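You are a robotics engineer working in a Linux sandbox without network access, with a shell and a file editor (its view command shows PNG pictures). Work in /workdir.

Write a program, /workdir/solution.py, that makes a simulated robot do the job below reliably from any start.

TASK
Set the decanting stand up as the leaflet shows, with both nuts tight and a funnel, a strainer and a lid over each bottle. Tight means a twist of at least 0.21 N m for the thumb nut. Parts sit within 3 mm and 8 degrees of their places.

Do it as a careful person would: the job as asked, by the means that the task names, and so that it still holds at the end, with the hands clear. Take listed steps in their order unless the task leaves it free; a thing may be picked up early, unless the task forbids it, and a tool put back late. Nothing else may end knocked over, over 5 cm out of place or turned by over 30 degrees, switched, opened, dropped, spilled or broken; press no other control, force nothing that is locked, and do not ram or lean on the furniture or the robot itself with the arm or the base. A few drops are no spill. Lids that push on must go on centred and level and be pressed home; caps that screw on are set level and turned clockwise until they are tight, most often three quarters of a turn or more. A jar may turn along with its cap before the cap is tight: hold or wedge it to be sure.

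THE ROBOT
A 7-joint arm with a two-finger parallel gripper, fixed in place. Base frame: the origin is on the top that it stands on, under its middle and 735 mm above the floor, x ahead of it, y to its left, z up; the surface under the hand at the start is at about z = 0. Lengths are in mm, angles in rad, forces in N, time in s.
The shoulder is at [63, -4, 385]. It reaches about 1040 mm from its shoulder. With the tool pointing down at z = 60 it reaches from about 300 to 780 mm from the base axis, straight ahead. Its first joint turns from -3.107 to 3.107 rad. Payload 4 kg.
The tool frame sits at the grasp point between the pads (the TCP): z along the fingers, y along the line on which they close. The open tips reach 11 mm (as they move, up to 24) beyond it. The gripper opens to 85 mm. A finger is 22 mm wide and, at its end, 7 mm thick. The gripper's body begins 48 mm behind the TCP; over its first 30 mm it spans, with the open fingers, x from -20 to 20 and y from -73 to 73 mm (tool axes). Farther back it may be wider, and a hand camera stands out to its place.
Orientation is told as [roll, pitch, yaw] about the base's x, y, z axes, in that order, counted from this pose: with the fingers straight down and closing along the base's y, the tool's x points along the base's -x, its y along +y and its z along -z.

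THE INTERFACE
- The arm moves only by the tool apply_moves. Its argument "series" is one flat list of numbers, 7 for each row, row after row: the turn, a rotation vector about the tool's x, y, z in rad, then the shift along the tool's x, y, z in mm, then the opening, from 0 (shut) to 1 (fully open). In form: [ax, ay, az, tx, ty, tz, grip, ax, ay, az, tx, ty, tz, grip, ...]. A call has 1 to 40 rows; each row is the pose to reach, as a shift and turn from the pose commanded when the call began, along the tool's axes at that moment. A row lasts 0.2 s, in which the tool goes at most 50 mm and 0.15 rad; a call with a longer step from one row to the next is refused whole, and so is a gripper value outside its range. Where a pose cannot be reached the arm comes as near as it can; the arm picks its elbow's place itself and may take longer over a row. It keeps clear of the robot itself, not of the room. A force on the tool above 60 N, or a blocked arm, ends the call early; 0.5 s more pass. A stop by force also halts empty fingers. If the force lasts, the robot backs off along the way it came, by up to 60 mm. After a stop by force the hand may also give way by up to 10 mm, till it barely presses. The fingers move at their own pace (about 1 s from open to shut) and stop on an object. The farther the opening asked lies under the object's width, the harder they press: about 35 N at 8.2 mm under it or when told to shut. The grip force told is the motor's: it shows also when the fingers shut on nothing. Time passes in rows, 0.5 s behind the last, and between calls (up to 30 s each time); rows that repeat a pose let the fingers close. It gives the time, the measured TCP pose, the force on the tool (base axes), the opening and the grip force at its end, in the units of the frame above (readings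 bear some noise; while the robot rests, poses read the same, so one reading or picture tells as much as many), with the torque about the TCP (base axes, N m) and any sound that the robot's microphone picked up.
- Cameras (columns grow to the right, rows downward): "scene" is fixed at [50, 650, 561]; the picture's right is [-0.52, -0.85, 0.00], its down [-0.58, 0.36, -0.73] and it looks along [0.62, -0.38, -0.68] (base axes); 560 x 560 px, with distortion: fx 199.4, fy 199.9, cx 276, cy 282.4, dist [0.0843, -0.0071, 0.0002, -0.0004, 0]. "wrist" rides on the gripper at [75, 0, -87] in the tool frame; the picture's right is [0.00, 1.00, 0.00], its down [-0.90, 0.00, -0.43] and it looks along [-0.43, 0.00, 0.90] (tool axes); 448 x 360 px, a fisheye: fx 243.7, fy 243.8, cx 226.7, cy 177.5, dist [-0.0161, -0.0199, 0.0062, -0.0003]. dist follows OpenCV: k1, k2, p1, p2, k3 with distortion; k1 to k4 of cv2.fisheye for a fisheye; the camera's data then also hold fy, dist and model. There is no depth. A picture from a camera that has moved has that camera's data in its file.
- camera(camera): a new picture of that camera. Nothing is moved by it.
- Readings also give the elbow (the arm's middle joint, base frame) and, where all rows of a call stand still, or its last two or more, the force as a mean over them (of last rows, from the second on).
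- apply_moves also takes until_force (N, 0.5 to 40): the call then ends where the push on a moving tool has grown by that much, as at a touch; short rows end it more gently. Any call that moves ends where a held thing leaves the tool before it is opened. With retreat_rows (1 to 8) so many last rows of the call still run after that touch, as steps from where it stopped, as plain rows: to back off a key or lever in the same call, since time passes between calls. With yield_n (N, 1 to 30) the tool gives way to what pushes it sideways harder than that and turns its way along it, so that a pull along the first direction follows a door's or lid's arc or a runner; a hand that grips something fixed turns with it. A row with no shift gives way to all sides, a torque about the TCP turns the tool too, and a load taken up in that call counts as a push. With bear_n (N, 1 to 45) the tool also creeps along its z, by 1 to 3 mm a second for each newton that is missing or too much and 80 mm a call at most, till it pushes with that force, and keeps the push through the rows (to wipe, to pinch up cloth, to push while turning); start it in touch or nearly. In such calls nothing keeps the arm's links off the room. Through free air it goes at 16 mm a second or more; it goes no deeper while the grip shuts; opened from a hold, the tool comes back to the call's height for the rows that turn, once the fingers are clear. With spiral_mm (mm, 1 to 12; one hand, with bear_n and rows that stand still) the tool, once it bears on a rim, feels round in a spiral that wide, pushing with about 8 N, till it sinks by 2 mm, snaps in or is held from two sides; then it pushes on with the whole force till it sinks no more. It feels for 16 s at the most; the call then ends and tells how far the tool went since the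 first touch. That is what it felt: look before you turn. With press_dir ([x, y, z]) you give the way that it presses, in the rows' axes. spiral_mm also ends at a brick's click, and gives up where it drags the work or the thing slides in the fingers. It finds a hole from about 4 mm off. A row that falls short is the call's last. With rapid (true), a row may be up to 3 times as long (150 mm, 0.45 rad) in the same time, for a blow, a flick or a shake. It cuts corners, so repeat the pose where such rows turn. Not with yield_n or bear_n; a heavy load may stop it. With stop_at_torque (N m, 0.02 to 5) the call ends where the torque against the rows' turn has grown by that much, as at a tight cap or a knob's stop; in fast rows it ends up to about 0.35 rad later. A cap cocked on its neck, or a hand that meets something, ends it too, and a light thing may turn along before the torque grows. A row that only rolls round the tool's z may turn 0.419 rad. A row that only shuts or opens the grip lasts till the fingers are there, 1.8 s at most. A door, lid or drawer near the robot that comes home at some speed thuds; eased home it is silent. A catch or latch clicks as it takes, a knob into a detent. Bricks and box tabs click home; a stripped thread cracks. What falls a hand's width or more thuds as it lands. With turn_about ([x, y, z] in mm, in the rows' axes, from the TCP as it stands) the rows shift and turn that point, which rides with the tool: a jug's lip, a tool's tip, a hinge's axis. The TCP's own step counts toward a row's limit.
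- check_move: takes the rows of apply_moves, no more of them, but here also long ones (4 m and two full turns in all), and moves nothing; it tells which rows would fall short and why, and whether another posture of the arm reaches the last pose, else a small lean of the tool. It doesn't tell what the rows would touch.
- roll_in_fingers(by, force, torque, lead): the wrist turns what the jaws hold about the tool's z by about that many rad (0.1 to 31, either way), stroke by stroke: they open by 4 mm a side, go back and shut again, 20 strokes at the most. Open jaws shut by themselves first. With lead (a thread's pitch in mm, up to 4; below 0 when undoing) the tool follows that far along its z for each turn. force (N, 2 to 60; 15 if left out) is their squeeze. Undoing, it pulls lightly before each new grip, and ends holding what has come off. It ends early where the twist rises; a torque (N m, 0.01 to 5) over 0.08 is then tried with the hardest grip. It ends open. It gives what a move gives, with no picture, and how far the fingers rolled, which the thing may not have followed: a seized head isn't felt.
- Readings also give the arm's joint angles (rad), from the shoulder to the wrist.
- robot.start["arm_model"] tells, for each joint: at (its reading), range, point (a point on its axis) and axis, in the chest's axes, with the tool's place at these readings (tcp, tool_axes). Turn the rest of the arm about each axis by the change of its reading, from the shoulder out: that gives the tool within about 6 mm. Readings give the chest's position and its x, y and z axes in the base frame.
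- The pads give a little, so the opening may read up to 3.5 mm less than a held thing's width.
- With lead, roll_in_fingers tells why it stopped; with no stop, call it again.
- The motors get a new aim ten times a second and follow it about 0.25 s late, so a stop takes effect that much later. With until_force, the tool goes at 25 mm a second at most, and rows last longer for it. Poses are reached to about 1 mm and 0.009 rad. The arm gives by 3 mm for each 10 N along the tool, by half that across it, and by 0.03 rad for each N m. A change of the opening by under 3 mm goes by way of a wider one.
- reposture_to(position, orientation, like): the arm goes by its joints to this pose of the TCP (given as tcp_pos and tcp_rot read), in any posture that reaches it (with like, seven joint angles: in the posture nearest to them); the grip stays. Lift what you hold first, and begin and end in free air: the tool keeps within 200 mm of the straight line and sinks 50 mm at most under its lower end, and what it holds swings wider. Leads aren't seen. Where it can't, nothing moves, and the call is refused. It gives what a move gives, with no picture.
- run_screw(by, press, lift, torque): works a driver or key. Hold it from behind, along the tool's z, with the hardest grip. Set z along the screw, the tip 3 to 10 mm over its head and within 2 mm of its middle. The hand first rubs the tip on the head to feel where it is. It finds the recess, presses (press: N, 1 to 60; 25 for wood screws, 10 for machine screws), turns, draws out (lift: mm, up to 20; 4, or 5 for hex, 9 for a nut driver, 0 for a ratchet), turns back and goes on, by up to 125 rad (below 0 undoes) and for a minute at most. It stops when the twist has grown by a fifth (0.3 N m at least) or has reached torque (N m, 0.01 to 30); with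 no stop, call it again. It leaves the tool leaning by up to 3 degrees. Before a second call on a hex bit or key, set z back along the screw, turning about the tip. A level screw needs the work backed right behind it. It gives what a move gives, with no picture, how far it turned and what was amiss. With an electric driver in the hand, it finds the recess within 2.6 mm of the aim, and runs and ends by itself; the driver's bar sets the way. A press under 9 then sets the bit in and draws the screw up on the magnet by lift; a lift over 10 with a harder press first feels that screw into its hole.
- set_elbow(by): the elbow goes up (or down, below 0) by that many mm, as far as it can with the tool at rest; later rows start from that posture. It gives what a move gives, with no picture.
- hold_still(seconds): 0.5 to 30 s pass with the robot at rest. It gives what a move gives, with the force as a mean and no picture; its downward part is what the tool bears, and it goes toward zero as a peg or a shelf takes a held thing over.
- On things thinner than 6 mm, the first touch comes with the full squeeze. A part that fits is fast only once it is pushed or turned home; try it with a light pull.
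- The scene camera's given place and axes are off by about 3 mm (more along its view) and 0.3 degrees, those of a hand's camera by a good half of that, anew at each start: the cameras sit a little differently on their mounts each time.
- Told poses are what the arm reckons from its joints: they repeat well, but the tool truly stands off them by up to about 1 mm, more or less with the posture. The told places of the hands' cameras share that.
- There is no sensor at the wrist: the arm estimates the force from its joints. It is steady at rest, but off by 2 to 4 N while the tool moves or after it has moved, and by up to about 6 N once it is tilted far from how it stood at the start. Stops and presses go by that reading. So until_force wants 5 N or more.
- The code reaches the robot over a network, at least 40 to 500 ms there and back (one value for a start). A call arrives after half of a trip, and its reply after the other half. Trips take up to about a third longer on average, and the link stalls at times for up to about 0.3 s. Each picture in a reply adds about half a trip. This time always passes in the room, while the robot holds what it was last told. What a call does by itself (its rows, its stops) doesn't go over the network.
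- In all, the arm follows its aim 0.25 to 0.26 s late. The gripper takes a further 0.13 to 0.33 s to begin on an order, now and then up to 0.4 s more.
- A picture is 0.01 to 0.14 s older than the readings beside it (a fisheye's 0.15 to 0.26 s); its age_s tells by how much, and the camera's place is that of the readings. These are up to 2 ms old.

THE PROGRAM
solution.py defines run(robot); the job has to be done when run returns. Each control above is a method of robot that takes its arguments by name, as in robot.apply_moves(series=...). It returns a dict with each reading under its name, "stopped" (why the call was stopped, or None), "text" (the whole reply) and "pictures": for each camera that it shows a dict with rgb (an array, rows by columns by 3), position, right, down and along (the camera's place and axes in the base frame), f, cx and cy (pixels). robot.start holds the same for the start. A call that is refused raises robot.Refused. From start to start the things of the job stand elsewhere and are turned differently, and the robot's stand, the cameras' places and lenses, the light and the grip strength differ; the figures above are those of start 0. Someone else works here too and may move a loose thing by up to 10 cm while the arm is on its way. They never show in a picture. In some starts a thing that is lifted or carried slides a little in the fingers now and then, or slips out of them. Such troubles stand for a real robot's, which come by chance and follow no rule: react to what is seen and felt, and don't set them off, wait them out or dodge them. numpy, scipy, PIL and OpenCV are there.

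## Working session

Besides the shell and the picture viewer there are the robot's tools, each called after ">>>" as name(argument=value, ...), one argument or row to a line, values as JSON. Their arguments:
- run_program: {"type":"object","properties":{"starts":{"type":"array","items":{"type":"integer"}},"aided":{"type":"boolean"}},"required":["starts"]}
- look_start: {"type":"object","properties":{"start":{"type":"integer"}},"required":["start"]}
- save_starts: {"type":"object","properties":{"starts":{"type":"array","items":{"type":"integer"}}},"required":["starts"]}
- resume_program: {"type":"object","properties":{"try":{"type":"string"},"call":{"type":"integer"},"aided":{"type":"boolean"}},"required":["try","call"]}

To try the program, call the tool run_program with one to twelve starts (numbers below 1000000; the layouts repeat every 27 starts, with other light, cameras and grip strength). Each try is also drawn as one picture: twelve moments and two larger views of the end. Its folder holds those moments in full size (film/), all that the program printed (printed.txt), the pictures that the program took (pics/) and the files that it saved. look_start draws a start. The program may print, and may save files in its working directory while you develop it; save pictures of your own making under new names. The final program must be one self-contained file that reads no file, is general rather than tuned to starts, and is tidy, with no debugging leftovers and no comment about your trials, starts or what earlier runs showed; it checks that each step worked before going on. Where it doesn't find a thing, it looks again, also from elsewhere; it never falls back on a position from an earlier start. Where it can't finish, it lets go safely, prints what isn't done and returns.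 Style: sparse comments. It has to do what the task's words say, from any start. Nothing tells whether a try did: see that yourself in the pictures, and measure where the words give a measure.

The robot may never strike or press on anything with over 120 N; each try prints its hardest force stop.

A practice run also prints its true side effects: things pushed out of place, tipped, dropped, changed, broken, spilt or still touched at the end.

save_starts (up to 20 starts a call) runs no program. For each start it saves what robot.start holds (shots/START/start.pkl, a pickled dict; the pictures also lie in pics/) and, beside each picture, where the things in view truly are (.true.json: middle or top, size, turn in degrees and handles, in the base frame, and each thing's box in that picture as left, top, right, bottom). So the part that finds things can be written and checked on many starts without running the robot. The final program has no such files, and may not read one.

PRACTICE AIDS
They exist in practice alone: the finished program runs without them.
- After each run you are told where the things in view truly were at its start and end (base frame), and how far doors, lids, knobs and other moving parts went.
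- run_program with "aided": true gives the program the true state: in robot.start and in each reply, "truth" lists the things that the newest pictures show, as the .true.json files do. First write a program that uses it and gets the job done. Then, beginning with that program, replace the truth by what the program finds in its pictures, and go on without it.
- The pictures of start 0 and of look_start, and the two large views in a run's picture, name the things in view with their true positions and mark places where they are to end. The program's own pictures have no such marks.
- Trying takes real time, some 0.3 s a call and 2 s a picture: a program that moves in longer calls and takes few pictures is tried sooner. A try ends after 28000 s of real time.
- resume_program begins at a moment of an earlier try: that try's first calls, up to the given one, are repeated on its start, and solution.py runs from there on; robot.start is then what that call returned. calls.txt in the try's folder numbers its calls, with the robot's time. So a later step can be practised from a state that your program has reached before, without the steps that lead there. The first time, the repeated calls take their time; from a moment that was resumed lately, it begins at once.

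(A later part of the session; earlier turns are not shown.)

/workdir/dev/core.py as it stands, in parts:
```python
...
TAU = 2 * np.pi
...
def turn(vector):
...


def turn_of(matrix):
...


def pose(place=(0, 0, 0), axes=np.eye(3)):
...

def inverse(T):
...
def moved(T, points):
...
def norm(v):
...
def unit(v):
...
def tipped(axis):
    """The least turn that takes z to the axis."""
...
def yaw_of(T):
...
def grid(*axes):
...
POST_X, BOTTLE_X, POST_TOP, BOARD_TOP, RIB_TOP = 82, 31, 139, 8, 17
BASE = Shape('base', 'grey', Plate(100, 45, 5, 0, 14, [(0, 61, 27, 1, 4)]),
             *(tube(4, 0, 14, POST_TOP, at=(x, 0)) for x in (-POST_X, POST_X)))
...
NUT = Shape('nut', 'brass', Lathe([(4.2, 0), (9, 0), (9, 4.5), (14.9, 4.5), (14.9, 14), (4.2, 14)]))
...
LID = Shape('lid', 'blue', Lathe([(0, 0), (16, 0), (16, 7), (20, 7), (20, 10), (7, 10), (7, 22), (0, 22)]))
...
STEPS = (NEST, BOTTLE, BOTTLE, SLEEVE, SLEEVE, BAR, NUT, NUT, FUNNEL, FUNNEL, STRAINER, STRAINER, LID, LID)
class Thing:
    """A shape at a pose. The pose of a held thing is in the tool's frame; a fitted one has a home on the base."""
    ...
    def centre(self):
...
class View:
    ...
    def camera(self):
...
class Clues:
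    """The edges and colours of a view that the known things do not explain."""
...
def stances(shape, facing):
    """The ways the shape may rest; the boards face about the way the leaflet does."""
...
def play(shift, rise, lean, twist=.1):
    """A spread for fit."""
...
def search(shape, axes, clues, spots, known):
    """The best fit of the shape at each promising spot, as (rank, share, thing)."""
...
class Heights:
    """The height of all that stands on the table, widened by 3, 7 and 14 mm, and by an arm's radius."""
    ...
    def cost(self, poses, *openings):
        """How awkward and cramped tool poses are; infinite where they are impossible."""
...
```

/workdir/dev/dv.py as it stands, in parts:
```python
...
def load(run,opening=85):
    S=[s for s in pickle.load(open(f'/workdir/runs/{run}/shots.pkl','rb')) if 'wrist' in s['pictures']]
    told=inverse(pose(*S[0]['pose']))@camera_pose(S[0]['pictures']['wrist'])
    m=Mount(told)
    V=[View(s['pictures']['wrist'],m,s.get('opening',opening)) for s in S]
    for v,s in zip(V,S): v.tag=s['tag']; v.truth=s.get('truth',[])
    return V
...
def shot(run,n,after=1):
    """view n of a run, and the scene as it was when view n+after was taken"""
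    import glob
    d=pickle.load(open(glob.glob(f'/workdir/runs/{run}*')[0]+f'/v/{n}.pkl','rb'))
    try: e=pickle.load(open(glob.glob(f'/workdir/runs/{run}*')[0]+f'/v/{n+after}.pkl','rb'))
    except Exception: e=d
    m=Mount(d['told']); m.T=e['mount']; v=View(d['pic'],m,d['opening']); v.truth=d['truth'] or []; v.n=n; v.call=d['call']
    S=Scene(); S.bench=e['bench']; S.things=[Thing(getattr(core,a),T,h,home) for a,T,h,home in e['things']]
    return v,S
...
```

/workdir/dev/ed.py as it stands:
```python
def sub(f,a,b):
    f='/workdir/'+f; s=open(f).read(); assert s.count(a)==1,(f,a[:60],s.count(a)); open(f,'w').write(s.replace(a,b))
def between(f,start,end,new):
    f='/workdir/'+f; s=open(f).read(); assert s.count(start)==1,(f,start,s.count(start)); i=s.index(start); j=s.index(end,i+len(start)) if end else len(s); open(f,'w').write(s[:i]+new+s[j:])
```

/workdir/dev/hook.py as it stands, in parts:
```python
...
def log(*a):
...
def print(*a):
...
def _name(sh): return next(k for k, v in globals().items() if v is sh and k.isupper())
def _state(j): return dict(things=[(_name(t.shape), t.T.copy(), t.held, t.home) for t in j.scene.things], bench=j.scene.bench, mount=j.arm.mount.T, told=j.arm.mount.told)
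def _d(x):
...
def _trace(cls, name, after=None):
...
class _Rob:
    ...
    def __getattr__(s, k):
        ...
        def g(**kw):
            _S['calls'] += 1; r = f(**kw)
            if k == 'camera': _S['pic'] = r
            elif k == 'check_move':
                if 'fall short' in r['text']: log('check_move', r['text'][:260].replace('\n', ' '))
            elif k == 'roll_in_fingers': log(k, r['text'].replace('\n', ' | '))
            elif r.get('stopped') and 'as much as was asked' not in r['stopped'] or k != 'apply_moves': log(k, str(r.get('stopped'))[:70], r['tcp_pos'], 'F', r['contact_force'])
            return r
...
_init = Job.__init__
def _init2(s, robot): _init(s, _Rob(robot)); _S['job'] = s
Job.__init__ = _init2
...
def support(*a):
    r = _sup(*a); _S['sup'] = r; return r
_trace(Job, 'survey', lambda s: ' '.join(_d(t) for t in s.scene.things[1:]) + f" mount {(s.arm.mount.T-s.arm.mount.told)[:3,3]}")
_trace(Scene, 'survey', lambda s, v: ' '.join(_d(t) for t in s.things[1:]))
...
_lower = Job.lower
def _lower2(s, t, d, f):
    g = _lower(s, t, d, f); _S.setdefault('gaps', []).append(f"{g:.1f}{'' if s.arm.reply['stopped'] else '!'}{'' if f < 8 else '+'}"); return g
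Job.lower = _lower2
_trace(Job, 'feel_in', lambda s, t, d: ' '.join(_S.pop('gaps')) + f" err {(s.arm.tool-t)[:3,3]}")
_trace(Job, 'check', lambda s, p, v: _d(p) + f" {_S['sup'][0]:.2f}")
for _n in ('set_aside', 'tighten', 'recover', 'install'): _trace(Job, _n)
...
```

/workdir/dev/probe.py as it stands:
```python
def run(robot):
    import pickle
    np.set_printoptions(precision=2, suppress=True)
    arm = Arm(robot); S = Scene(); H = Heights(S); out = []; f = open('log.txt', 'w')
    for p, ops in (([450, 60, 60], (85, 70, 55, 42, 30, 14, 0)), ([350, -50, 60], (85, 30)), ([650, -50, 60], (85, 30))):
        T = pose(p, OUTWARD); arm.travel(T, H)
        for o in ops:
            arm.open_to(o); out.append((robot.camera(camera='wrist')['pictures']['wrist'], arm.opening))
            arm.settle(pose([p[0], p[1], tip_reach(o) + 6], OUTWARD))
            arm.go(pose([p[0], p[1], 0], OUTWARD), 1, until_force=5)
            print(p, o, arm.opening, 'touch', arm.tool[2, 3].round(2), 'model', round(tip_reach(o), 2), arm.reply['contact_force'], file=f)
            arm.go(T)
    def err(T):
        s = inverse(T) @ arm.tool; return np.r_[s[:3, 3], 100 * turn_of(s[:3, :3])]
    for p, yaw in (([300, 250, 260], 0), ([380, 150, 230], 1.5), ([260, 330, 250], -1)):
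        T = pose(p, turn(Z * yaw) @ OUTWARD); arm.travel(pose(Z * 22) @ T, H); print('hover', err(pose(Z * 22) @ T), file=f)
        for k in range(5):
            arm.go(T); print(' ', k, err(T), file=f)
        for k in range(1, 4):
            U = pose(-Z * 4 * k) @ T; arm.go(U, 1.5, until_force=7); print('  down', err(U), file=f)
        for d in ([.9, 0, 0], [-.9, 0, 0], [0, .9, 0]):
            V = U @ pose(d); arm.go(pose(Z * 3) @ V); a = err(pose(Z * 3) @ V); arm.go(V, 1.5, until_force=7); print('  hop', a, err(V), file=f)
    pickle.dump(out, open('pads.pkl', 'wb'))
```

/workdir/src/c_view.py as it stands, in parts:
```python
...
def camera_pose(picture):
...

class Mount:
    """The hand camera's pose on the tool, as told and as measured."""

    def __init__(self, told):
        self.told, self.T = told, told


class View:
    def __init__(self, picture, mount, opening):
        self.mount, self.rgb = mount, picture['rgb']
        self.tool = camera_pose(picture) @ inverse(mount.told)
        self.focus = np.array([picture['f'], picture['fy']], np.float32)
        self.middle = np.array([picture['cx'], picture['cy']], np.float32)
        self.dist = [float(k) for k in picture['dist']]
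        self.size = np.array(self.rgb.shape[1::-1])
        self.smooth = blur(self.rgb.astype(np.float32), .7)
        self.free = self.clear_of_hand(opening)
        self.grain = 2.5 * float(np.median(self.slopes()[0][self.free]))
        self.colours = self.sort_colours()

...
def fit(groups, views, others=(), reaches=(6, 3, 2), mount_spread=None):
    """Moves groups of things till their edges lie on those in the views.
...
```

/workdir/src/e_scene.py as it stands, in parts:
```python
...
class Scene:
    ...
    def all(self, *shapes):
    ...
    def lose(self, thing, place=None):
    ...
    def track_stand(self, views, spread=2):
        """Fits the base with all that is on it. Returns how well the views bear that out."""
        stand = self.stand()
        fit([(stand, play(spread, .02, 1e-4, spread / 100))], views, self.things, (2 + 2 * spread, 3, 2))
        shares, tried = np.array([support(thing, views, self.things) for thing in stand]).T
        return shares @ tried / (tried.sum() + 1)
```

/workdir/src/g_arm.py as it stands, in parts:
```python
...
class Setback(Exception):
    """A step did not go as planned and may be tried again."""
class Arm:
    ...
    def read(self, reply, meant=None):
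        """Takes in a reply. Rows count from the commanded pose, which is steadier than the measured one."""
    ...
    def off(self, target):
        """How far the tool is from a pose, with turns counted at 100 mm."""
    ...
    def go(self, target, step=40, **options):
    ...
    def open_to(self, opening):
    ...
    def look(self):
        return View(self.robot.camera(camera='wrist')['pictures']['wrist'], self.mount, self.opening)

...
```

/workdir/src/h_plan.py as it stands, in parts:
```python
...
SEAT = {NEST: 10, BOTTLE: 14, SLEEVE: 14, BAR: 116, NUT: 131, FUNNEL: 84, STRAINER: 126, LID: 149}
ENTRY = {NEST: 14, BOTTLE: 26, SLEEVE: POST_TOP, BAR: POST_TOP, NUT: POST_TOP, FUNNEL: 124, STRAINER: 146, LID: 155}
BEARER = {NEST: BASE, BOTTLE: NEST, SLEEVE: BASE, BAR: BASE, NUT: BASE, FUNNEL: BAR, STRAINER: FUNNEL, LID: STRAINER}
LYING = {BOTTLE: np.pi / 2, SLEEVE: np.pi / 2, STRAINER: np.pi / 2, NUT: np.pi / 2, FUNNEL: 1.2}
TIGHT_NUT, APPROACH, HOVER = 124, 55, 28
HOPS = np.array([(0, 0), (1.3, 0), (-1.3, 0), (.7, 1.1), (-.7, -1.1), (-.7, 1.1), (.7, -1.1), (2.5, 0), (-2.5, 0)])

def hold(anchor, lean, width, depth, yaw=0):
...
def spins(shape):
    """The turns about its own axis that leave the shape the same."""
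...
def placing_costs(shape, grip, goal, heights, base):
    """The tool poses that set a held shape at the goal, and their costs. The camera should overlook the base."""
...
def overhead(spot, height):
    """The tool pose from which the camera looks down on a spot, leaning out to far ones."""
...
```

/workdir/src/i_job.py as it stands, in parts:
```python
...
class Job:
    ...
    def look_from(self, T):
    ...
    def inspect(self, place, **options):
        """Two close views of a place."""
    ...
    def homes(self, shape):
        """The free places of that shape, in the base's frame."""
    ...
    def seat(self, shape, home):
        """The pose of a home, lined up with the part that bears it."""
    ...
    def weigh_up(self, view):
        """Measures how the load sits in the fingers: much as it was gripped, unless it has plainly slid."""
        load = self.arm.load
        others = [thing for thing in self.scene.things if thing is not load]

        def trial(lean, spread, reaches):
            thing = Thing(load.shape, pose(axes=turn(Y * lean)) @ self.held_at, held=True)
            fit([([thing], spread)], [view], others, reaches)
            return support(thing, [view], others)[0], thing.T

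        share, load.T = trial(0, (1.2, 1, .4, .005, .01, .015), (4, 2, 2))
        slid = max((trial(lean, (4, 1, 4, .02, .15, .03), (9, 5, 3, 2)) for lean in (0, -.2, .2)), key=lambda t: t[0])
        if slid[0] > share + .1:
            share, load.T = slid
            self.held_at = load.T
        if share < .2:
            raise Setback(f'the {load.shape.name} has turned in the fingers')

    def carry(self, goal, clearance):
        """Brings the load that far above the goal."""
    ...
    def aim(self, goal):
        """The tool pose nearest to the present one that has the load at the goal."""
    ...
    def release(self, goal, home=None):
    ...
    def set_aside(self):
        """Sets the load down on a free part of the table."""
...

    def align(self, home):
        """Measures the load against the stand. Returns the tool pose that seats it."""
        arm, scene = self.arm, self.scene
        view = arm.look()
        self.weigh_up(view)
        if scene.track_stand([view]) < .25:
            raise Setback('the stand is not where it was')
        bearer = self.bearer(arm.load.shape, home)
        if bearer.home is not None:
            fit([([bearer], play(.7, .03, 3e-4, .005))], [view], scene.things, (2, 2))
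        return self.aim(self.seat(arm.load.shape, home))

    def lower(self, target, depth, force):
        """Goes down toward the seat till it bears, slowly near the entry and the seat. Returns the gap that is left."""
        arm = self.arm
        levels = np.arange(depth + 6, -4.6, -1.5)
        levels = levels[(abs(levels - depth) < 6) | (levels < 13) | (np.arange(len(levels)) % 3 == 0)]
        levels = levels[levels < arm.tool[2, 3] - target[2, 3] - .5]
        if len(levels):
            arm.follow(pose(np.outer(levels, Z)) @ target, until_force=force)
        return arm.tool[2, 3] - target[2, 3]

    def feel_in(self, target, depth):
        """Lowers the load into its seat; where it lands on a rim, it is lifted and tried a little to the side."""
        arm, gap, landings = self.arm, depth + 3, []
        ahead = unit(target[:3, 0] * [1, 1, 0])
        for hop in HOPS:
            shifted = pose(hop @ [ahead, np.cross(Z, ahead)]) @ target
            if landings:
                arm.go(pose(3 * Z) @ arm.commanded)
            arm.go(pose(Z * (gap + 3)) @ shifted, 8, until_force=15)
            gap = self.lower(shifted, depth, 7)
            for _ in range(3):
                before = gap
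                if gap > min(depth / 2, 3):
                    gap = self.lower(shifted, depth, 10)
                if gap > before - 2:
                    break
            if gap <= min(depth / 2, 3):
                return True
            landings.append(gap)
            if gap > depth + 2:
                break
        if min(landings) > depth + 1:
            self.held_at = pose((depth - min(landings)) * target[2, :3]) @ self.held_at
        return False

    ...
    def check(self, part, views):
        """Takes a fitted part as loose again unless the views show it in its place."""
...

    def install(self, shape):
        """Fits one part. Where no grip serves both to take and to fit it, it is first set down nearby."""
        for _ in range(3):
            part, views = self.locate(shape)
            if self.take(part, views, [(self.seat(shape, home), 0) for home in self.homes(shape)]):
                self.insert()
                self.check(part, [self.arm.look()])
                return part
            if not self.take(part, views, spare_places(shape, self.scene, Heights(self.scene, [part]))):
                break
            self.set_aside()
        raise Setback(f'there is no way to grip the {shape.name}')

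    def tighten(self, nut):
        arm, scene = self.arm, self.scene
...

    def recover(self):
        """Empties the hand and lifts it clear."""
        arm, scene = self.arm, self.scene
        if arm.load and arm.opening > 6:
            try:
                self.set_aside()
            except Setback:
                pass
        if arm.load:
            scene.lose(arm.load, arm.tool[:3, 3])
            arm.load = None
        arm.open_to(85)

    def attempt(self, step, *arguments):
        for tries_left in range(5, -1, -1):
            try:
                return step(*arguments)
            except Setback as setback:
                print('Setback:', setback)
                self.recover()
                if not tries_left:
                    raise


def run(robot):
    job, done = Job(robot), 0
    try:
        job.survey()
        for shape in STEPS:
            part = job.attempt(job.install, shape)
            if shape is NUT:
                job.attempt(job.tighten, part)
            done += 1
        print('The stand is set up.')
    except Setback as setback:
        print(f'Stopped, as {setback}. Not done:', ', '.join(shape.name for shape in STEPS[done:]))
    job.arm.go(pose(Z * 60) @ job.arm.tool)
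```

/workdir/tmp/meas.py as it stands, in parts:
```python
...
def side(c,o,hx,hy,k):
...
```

```bash
cd /workdir && cat > solution.py <<'E'
import numpy as np
def run(robot):
    def nut():
        r = robot.camera(camera='wrist')
        return [t['yaw'] for t in r.get('truth', []) if 'nut' in t['name'] and t['centre'][2] > 100 or 'base' in t['name']]
    def show(tag, r):
        print(tag, 'yaw', r['tcp_rot'][2], 'z', r['tcp_pos'][2], 'Mz', r['moment'][2], 'o', r['opening'], r['stopped'], [l for l in r['text'].split('\n') if 'sound' in l or 'roll' in l], nut())
    show('down', robot.apply_moves(series=[0,0,0,0,0,25,.52, 0,0,0,0,0,45,.52, 0,0,0,0,0,57,.52]))
    show('again.3', robot.roll_in_fingers(by=3, force=15, torque=.3, lead=1.25))
    show('again.4', robot.roll_in_fingers(by=3, force=15, torque=.4, lead=1.25))
    show('shut', robot.apply_moves(series=[0,0,0,0,0,0,0]*2))
    for k in range(12):
        r = robot.apply_moves(series=[0,0,.01,0,0,0,0]*3); show(k, r)
    show('open', robot.apply_moves(series=[0,0,0,0,0,0,.5]*2))
    for tq in (.6, .9):
        show(tq, robot.roll_in_fingers(by=3, force=15, torque=tq, lead=1.25))
E
```

```text
(no output)
```

>>> resume_program(
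  try="017_start22",
  call=267,
  aided=true,
)

```text
start 22: the program ran to its end; ended at 748 s after 38 calls; force stops 0; side effects: none; picture: runs/019_start22/film.png
truly, at the start (base frame, mm): steel stand base middle [336.0, 313.0, 70.0], turned 52.0 degrees; bottle nest middle [130.0, 252.0, 16.0], turned 0.0 degrees; funnel bar middle [85.0, 335.0, 21.0], turned 0.0 degrees; spacer sleeve middle [160.0, 412.0, 59.0], turned 0.0 degrees; open frosted bottle middle [502.0, 391.0, 48.0], turned 32.0 degrees; cup funnel middle [650.0, 106.0, 31.0], turned -179.0 degrees; strainer cup middle [587.0, 432.0, 23.0], turned -29.0 degrees; dust lid middle [768.0, 222.0, 11.0], turned 124.0 degrees; spacer sleeve middle [100.0, 412.0, 59.0], turned 0.0 degrees; open frosted bottle middle [615.0, 251.0, 48.0], turned -84.0 degrees; cup funnel middle [486.0, 103.0, 31.0], turned -153.0 degrees; strainer cup middle [724.0, 461.0, 15.0], turned 7.0 degrees; dust lid middle [326.0, 130.0, 11.0], turned 80.0 degrees; thumb nut middle [-106.0, 393.0, 7.0], turned 33.0 degrees; thumb nut middle [-21.0, 436.0, 15.0], turned -107.0 degrees; second decanting stand parts board middle [595.0, 330.0, 25.0], turned 0.0 degrees
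truly, at the end (base frame, mm): steel stand base middle [335.0, 313.0, 70.0], turned 52.0 degrees; bottle nest middle [335.0, 313.0, 18.0], turned -128.0 degrees; funnel bar middle [335.0, 313.0, 120.0], turned -128.0 degrees; spacer sleeve middle [285.0, 248.0, 65.0], turned -25.0 degrees; cup funnel middle [650.0, 106.0, 31.0], turned -179.0 degrees; strainer cup middle [587.0, 432.0, 23.0], turned -29.0 degrees; dust lid middle [768.0, 222.0, 11.0], turned 124.0 degrees; spacer sleeve middle [386.0, 378.0, 65.0], turned -38.0 degrees; open frosted bottle middle [354.0, 338.0, 54.0], turned -69.0 degrees; cup funnel middle [486.0, 103.0, 31.0], turned -153.0 degrees; strainer cup middle [724.0, 461.0, 15.0], turned 7.0 degrees; dust lid middle [326.0, 130.0, 11.0], turned 80.0 degrees; thumb nut middle [-106.0, 393.0, 7.0], turned 33.0 degrees; thumb nut middle [285.0, 248.0, 131.0], turned -172.0 degrees; first decanting stand parts board middle [85.0, 330.0, 12.0], turned 0.0 degrees; decanting stand leaflet middle [317.0, 583.0, 133.0], turned -1.0 degrees
down yaw 1.468 z 149.9 Mz 0.24 o 44.4 None [] [52.0, -165.0]
again.3 yaw 1.44 z 149.7 Mz 0.13 o 42.0 the twist at the wrist rose to the torque asked for ['fingers rolled: 0.035'] [52.0, -166.0]
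again.4 yaw 1.403 z 149.4 Mz 0.12 o 42.0 the twist at the wrist rose to the torque asked for ['fingers rolled: 0.017'] [52.0, -168.0]
shut yaw 1.403 z 149.4 Mz 0.19 o 27.6 None [] [52.0, -168.0]
0 yaw 1.398 z 149.4 Mz 0.42 o 27.6 None [] [52.0, -168.0]
1 yaw 1.391 z 149.4 Mz 0.27 o 27.6 None [] [52.0, -168.0]
2 yaw 1.377 z 149.3 Mz 0.55 o 27.6 None [] [52.0, -168.0]
3 yaw 1.372 z 149.2 Mz 0.58 o 27.6 None [] [52.0, -168.0]
4 yaw 1.361 z 149.1 Mz 0.33 o 28.1 None [] [52.0, -168.0]
5 yaw 1.351 z 149.1 Mz 0.39 o 28.1 None [] [52.0, -169.0]
6 yaw 1.341 z 149.0 Mz 0.31 o 28.1 None [] [52.0, -169.0]
7 yaw 1.33 z 148.9 Mz 0.55 o 28.1 None [] [52.0, -169.0]
8 yaw 1.32 z 148.9 Mz 0.27 o 28.1 None [] [52.0, -170.0]
9 yaw 1.309 z 149.0 Mz 0.24 o 28.1 None [] [52.0, -170.0]
10 yaw 1.302 z 149.0 Mz 0.26 o 28.1 None [] [52.0, -170.0]
11 yaw 1.295 z 149.0 Mz 0.25 o 28.1 None [] [52.0, -171.0]
open yaw 1.285 z 149.4 Mz 0.05 o 42.4 None [] [52.0, -171.0]
0.6 yaw 0.384 z 149.1 Mz 0.04 o 43.2 None ['fingers rolled: 3.002'] [52.0, -172.0]
0.9 yaw 0.53 z 149.3 Mz 0.08 o 44.0 None ['fingers rolled: 3.002'] [52.0, -172.0]
```

```bash
cd /workdir && export OPENBLAS_NUM_THREADS=1 && python3 - <<'E'
import sys; sys.path.insert(0,'dev')
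from ed import *
f='src/c_view.py'
between(f,'class Mount:','        self.focus','''class Mount:
    """The hand camera's pose on the tool, shared by all views."""

    def __init__(self, T):
        self.T = T


class View:
    def __init__(self, picture, tool, mount, opening):
        self.tool, self.mount, self.rgb = tool, mount, picture['rgb']
''')
f='src/g_arm.py'
sub(f,"['wrist'], self.mount, self.opening)","['wrist'], self.tool, self.mount, self.opening)")
f='src/e_scene.py'
sub(f,'''        return shares @ tried / (tried.sum() + 1)
''','''        return shares @ tried / (tried.sum() + 1)

    def find_stand(self, views):
        """Looks for the stand near where it was. Returns whether it was found."""
        stand = self.stand()
        base, others = stand[0], [thing for thing in self.things if thing not in stand]

        def move_to(T):
            change = pose([*T[:2, 3], 0], turn(Z * yaw_of(T))) @ inverse(base.T)
            for thing in stand:
                thing.T = change @ thing.T

        clues, spots = [Clues(view, others) for view in views], base.centre[:2] + grid(*[(-70, 0, 70)] * 2)
        trials = [(0, base.T)]
        for T in [base.T] + [found[2].T for found in search(BASE, stances(BASE, yaw_of(base.T)), clues, spots, others)]:
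            move_to(T)
            trials.append((self.track_stand(views, 3), base.T))
        share, T = max(trials, key=lambda trial: trial[0])
        move_to(T if share > .35 else trials[0][1])
        return share > .35

    def misfit(self, part, views):
        """Measures a fitted part. Returns how well it is seen, and how far it is beside and above its home."""
        home, trial = self.stand()[0].T @ part.home, Thing(part.shape, part.T)
        others = [thing for thing in self.things if thing is not part]
        fit([([trial], play(3, 3, .05, .03))], views, others, (6, 3, 2))
        rim = moved(inverse(home) @ trial.T, part.shape.skin) - part.shape.skin
        beside = norm(moved(inverse(home), trial.centre)[:2])
        part.T = trial.T
        return support(trial, views, others)[0], beside, rim[:, 2].max()
''')
f='src/h_plan.py'
sub(f,"TIGHT_NUT, APPROACH, HOVER = 124, 55, 28\n","TIGHT_NUT, PITCH, APPROACH, HOVER = 124, 1.25, 55, 28\n")
sub(f,"STRAINER: 146, LID: 155}","STRAINER: 146, LID: 155}")
f='src/i_job.py'
sub(f,'''        share, load.T = trial(0, (1.2, 1, .4, .005, .01, .015), (4, 2, 2))
        slid = max((trial(lean, (4, 1, 4, .02, .15, .03), (9, 5, 3, 2)) for lean in (0, -.2, .2)), key=lambda t: t[0])
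        if slid[0] > share + .1:
            share, load.T = slid
            self.held_at = load.T
''','''        share, load.T = trial(0, (1.2, 1, .4, .005, .01 if load.shape.round else .05, .015), (4, 2, 2))
        slid, T = max((trial(lean, (4, 1, 4, .02, .15, .03), (9, 5, 3, 2)) for lean in (0, -.2, .2)), key=lambda t: t[0])
        turned = norm(T[:3, 2] - load.axis) > (.04 if load.shape.radius > 30 else .1)
        if slid > share + (-.02 if turned else .12):
            share, load.T, self.held_at = slid, T, T
''')
between(f,'    def align(self','    def lower(self','''    def follow_stand(self, views):
        """Measures the stand in the views, and looks for it where they do not show it. Returns whether they did."""
        scene = self.scene
        if scene.track_stand(views) > .4:
            return True
        if not scene.find_stand(views):
            self.arm.go(pose(Z * (300 - self.arm.tool[2, 3])) @ self.arm.tool)
            if not scene.find_stand([self.look_from(overhead(scene.stand()[0].centre * [1, 1, 0] + shift, 380))
                                     for shift in moved(pose(axes=scene.bench[:3, :3]), np.outer((-80, 80), X))]):
                raise Setback('the stand was not found')
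        return False

    def align(self, home):
        """Brings the load over its home by sight. Returns the tool pose that seats it."""
        arm, scene, shape = self.arm, self.scene, self.arm.load.shape
        hover, above_posts = ENTRY[shape] + HOVER - SEAT[shape], POST_TOP + HOVER - SEAT[shape]
        for _ in range(6):
            view = arm.look()
            self.weigh_up(view)
            if not self.follow_stand([view]):
                self.carry(self.seat(shape, home), max(hover, above_posts))
                continue
            bearer = self.bearer(shape, home)
            if bearer.home is not None:
                fit([([bearer], play(.7, .03, 3e-4, .005))], [view], scene.things, (2, 2))
            target = self.aim(self.seat(shape, home))
            if arm.off(pose(Z * hover) @ target) < 5:
                return target
            arm.go(pose(Z * max(arm.tool[2, 3] - target[2, 3], hover)) @ target, 14, until_force=15)
            arm.go(pose(Z * hover) @ target, 20)
        raise Setback(f'the {shape.name} could not be lined up')

''')
sub(f,"levels = np.arange(depth + 6, -4.6, -1.5)","levels = np.arange(depth + 6, -9, -1.5)")
between(f,'    def feel_in(self','    def install(self','''    def feel_in(self, target, depth, slack):
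        """Lowers the load into its seat; where it lands on a rim, it is lifted and tried a little to the side."""
        arm, gap, landings = self.arm, depth + 3, []
        ahead = unit(target[:3, 0] * [1, 1, 0])
        for hop in HOPS:
            shifted = pose(hop @ [ahead, np.cross(Z, ahead)]) @ target
            if landings:
                arm.go(pose(3 * Z) @ arm.commanded)
            arm.go(pose(Z * (gap + 3)) @ shifted, 8, until_force=15)
            before, gap = np.inf, self.lower(shifted, depth)
            while slack < gap < before - 2:
                before, gap = gap, self.lower(shifted, depth)
            if gap <= slack:
                return True
            landings.append(gap)
            if gap > depth + 2.5:
                break
        if min(landings) > depth + 1:
            self.held_at = pose((depth - min(landings)) * target[2, :3]) @ self.held_at
        return False

    def insert(self):
        arm, heights, shape = self.arm, Heights(self.scene), self.arm.load.shape
        base, grip, depth = self.scene.stand()[0], self.grip._replace(T=inverse(arm.load.T)), ENTRY[shape] - SEAT[shape]
        home = min(self.homes(shape), key=lambda T: placing_costs(shape, grip, self.seat(shape, T), heights, base)[1].min())
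        self.carry(self.seat(shape, home), max(ENTRY[shape], POST_TOP) + HOVER - SEAT[shape])
        for slack in (3, 4.5, 6, 6):
            target = self.align(home)
            if self.feel_in(target, depth, min(slack, depth * (.35 + slack / 20))):
                return self.release(self.seat(shape, home), home)
            arm.go(pose(Z * (depth + HOVER)) @ target, 14)
        raise Setback(f'the {shape.name} does not go in')

    def seated(self, part):
        """Looks whether a fitted part is in its place."""
        views = self.inspect(part.centre)
        self.follow_stand(views)
        share, beside, above = self.scene.misfit(part, views)
        if share < .25 or beside > 4 or above > (4 if part.shape.round else 2.3):
            return False
        part.T = pose([*part.centre[:2], part.home[2, 3]], turn(Z * yaw_of(part.T)))
        return True

''')
sub(f,'''    def lower(self, target, depth, force):''','''    def lower(self, target, depth):''')
sub(f,"until_force=force)","until_force=7)")
sub(f,'''                self.check(part, [self.arm.look()])
                return part
''','''                if self.seated(part):
                    return part
                part.home = None
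                raise Setback(f'the {shape.name} is not seated')
''')
between(f,'    def tighten(self','    def recover(self','''    def twist(self, **stroke):
        arm = self.arm
        stopped = arm.read(arm.robot.roll_in_fingers(**stroke))
        arm.asked = arm.opening
        if stopped and 'twist' not in stopped:
            raise Setback(f'the nut could not be turned ({stopped})')
        return arm.reply['fingers rolled']

    def tighten(self, nut):
        """Runs the nut down till the twist rises at once, and ends with a short stroke at the hardest grip."""
        arm, scene = self.arm, self.scene
        poses = pose(nut.T[:3, 3]) @ spins(NUT) @ hold(9 * Z, 0, 30, 6)
        target = poses[Heights(scene, [nut]).cost(poses, 40).argmin()]
        arm.travel(target @ pose(-APPROACH * Z), Heights(scene))
        arm.open_to(44)
        view = arm.look()
        if not self.follow_stand([view]):
            raise Setback('the stand has been moved')
        fit([([nut], play(1, .1, .002))], [view], scene.things, (3, 2))
        target[:2, 3] = nut.centre[:2]
        arm.go(target @ pose(-20 * Z))
        if arm.go(target, 4, until_force=8) and arm.go(target, 1.5, until_force=8) and arm.off(target) > 3:
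            raise Setback('the fingers did not get round the nut')
        rolled, travel = 0, nut.T[2, 3] - TIGHT_NUT
        while rolled < travel / PITCH * TAU + 20:
            stroke = self.twist(by=12, force=15, torque=.3, lead=PITCH)
            if stroke < 1:
                break
            rolled += stroke
            sunk = target[:3, 3] - Z * min(rolled / TAU * PITCH, travel)
            arm.go(pose(sunk, tipped(-arm.tool[:3, 2]).T @ arm.tool[:3, :3]))
        self.twist(by=.35, force=60, torque=.5)
        arm.go(arm.tool @ pose(-APPROACH * Z), 14)
        arm.open_to(85)
        nut.home[2, 3] = nut.T[2, 3] = TIGHT_NUT
        if not self.seated(nut):
            raise Setback('the nut is not down on the bar')

''')
between(f,'    def recover(self',None,'''    def recover(self):
        """Empties the hand and lifts it clear."""
        arm, scene = self.arm, self.scene
        if arm.load and arm.opening > 6:
            try:
                self.set_aside()
            except (Setback, arm.robot.Refused):
                pass
        if arm.load:
            scene.lose(arm.load, arm.tool[:3, 3])
            arm.load = None
        if arm.opening > 6:
            arm.open_to(max(arm.asked, arm.opening + 4))
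        arm.go(arm.tool @ pose(-30 * Z), 14)
        arm.open_to(85)

    def attempt(self, step, *arguments):
        for _ in range(8):
            try:
                return step(*arguments)
            except (Setback, self.arm.robot.Refused) as setback:
                reason = str(setback)
                print('Setback:', reason)
                self.recover()
        raise Setback(reason)

    def remaining(self):
        steps = list(STEPS)
        for thing in self.scene.stand()[1:]:
            steps.remove(thing.shape)
        return steps

    def assemble(self):
        for shape in self.remaining():
            part = self.attempt(self.install, shape)
            if shape is NUT:
                self.attempt(self.tighten, part)

    def final_check(self):
        """Looks at the uppermost parts once more; a lid that is out of place is to be fitted again."""
        for lid in self.scene.all(LID):
            if not self.seated(lid):
                lid.home = None


def run(robot):
    job = Job(robot)
    try:
        job.attempt(job.survey)
        for _ in range(3):
            if job.remaining():
                job.assemble()
                job.attempt(job.final_check)
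    except Setback as setback:
        print(f'Stopped, as {setback}.')
    job.arm.go(pose(Z * 40) @ job.arm.tool)
    left = ', '.join(shape.name for shape in job.remaining())
    print(f'Not fitted: {left}.' if left else 'The stand is set up.')
''')
f='dev/hook.py'
sub(f,"told=j.arm.mount.told)","told=_S['told'], tool=j.arm.tool)")
sub(f,"def _init2(s, robot): _init(s, _Rob(robot)); _S['job'] = s","def _init2(s, robot): _init(s, _Rob(robot)); _S['job'] = s; _S['told'] = s.arm.mount.T")
sub(f,"""mount {(s.arm.mount.T-s.arm.mount.told)[:3,3]}")""","""mount {s.arm.mount.T[:3,3]} {1000*turn_of(s.arm.mount.T[:3,:3]@_S['told'][:3,:3].T)}")""")
sub(f,"log(k, r['text'].replace('\\n', ' | '))","log(k, r.get('fingers rolled'), r['tcp_pos'], r['opening'], r['stopped'], r.get('sound', ''))")
sub(f,"""def _lower2(s, t, d, f):
    g = _lower(s, t, d, f); _S.setdefault('gaps', []).append(f"{g:.1f}{'' if s.arm.reply['stopped'] else '!'}{'' if f < 8 else '+'}"); return g""","""def _lower2(s, t, d):
    g = _lower(s, t, d); _S.setdefault('gaps', []).append(f"{g:.1f}{'' if s.arm.reply['stopped'] else '!'}"); return g""")
sub(f,"""lambda s, t, d: ' '.join(_S.pop('gaps')) + f" err {(s.arm.tool-t)[:3,3]}")""","""lambda s, t, d, k: s.arm.load.shape.name + ' ' + ' '.join(_S.pop('gaps')) + f" err {(s.arm.tool-t)[:3,3] @ t[:3,:3]}")""")
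sub(f,"""_trace(Job, 'check', lambda s, p, v: _d(p) + f" {_S['sup'][0]:.2f}")""","""_trace(Scene, 'misfit', lambda s, p, v: _d(p)); _trace(Scene, 'find_stand')""")
f='dev/dv.py'
sub(f,"""    m=Mount(told)
    V=[View(s['pictures']['wrist'],m,s.get('opening',opening)) for s in S]""","""    m=Mount(told); m.told=told
    V=[View(s['pictures']['wrist'],pose(*s['pose']),m,s.get('opening',opening)) for s in S]""")
sub(f,"""m=Mount(d['told']); m.T=e['mount']; v=View(d['pic'],m,d['opening'])""","""m=Mount(e['mount']); m.told=d['told']; v=View(d['pic'],d['tool'] if 'tool' in d else camera_pose(d['pic'])@inverse(d['told']),m,d['opening'])""")
E
python3 dev/build.py hook; grep -n "fingers rolled\|fingers_rolled" -r runs/00[46]*/printed.txt runs/00[78]*/printed.txt | head -3; grep -h "rolled" runs/00*/solution.py | head -5; cat tmp/list.py | head -20
```

```text
1618 lines
runs/007_start4/printed.txt:2:93.81568312644958 t: 259.0 | tcp_pos: [202.3, 300.7, 154.2] | tcp_rot: [0.003, 0.005, 0.293] | contact_force: [-1.7, 0.6, 0.0] | mean force: [-1.79, 0.14, 0.02] | moment: [-0.17, -0.25, 0.04] | opening: 44.8 | gripper_force: 0.1 | joint angles: [1.749, 0.653, 0.885, 2.238, -0.885, 0.66, -3.058] | fingers rolled: 15.359 | strokes: 6 dict_keys(['stopped', 'text', 't', 'tcp_pos', 'tcp_rot', 'contact_force', 'mean force', 'moment', 'opening', 'gripper_force', 'joint angles', 'elbow', 'chest position', 'chest axes', 'fingers rolled', 'strokes', 'truth', 'pictures'])
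runs/007_start4/printed.txt:4:84.38913464546204 t: 319.5 | tcp_pos: [202.4, 301.0, 152.1] | tcp_rot: [-0.002, -0.005, 0.286] | contact_force: [0.2, -0.7, -1.2] | mean force: [0.6, -0.85, -0.82] | moment: [0.0, 0.03, 0.03] | opening: 44.8 | gripper_force: 0.1 | joint angles: [1.766, 0.663, 0.899, 2.241, -0.904, 0.654, -3.054] | fingers rolled: 12.566 | strokes: 5 dict_keys(['stopped', 'text', 't', 'tcp_pos', 'tcp_rot', 'contact_force', 'mean force', 'moment', 'opening', 'gripper_force', 'joint angles', 'elbow', 'chest position', 'chest axes', 'fingers rolled', 'strokes', 'truth', 'pictures'])
runs/008_start4/printed.txt:8:14.572848558425903 t: 219.8 | tcp_pos: [202.5, 300.7, 156.0] | tcp_rot: [0.0, 0.0, -3.126] | contact_force: [-1.5, -0.1, -0.5] | mean force: [-0.95, 0.09, -0.78] | moment: [-0.07, -0.25, 0.08] | opening: 42.0 | gripper_force: 0.0 | joint angles: [1.159, 0.508, 0.044, 2.215, -0.051, 0.421, -1.058] | fingers rolled: 3.002 | strokes: 2
        a.last=r; a.look('rolled')
import json,pickle,sys,math
for s in map(int,sys.argv[1:]):
    d=json.load(open(f'/workdir/shots/{s}/pics/000_scene.true.json'))['things']
    w=json.load(open(f'/workdir/shots/{s}/pics/000_wrist.true.json'))['things']
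    seen={(t['name'],tuple(t['centre'])):t for t in d+w}
    out=[]
    for t in sorted(seen.values(),key=lambda t:t['name']):
        n=t['name'].replace('decanting stand ','').replace('open frosted ','').replace('steel stand ','').replace('spacer ','').replace('thumb ','').replace('dust ','').replace(' cup','').replace('cup ','').replace('bottle nest','nest').replace('funnel bar','bar')
        c=[int(v) for v in t['centre']]
        out.append(f"{n}{c}".replace(' ','')+(f"y{int(t['yaw'])}" if n in('base','nest','bar','leaflet') or 'board' in n else '')+(f"T{t['tilt']}" if t['tilt'] else ''))
    print(s,' '.join(out))
```

```bash
cd /workdir && free -m | head -2; (nohup sh -c 'while true; do free -m | awk "/Mem/{print \$7}" >> tmp/mem.txt; sleep 10; done' >/dev/null 2>&1 &) ; cat > tmp/sum.sh <<'E'
for d in /workdir/runs/$1*; do echo "== $(basename $d) $(grep -c ' install .* -> ' $d/log.txt) installs"; grep -E "${2:-feel_in|SLID|PRINT|short|check_move|END|set_aside|Error|find_stand|lose}" $d/log.txt | grep -vE "feel_in.*True [a-z]+ -?[0-2]\.[0-9] err" | sed -E 's/^\[ *[0-9]+ (c[0-9]+) t[0-9]+\]/\1/; s/feel_in \[[^]]*\]/feel/; s/  +/ /g' | cut -c1-${3:-150}; done
E
```

```text
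               total        used        free      shared  buff/cache   available
Mem:            3984         295        3751          13         122        3689
```

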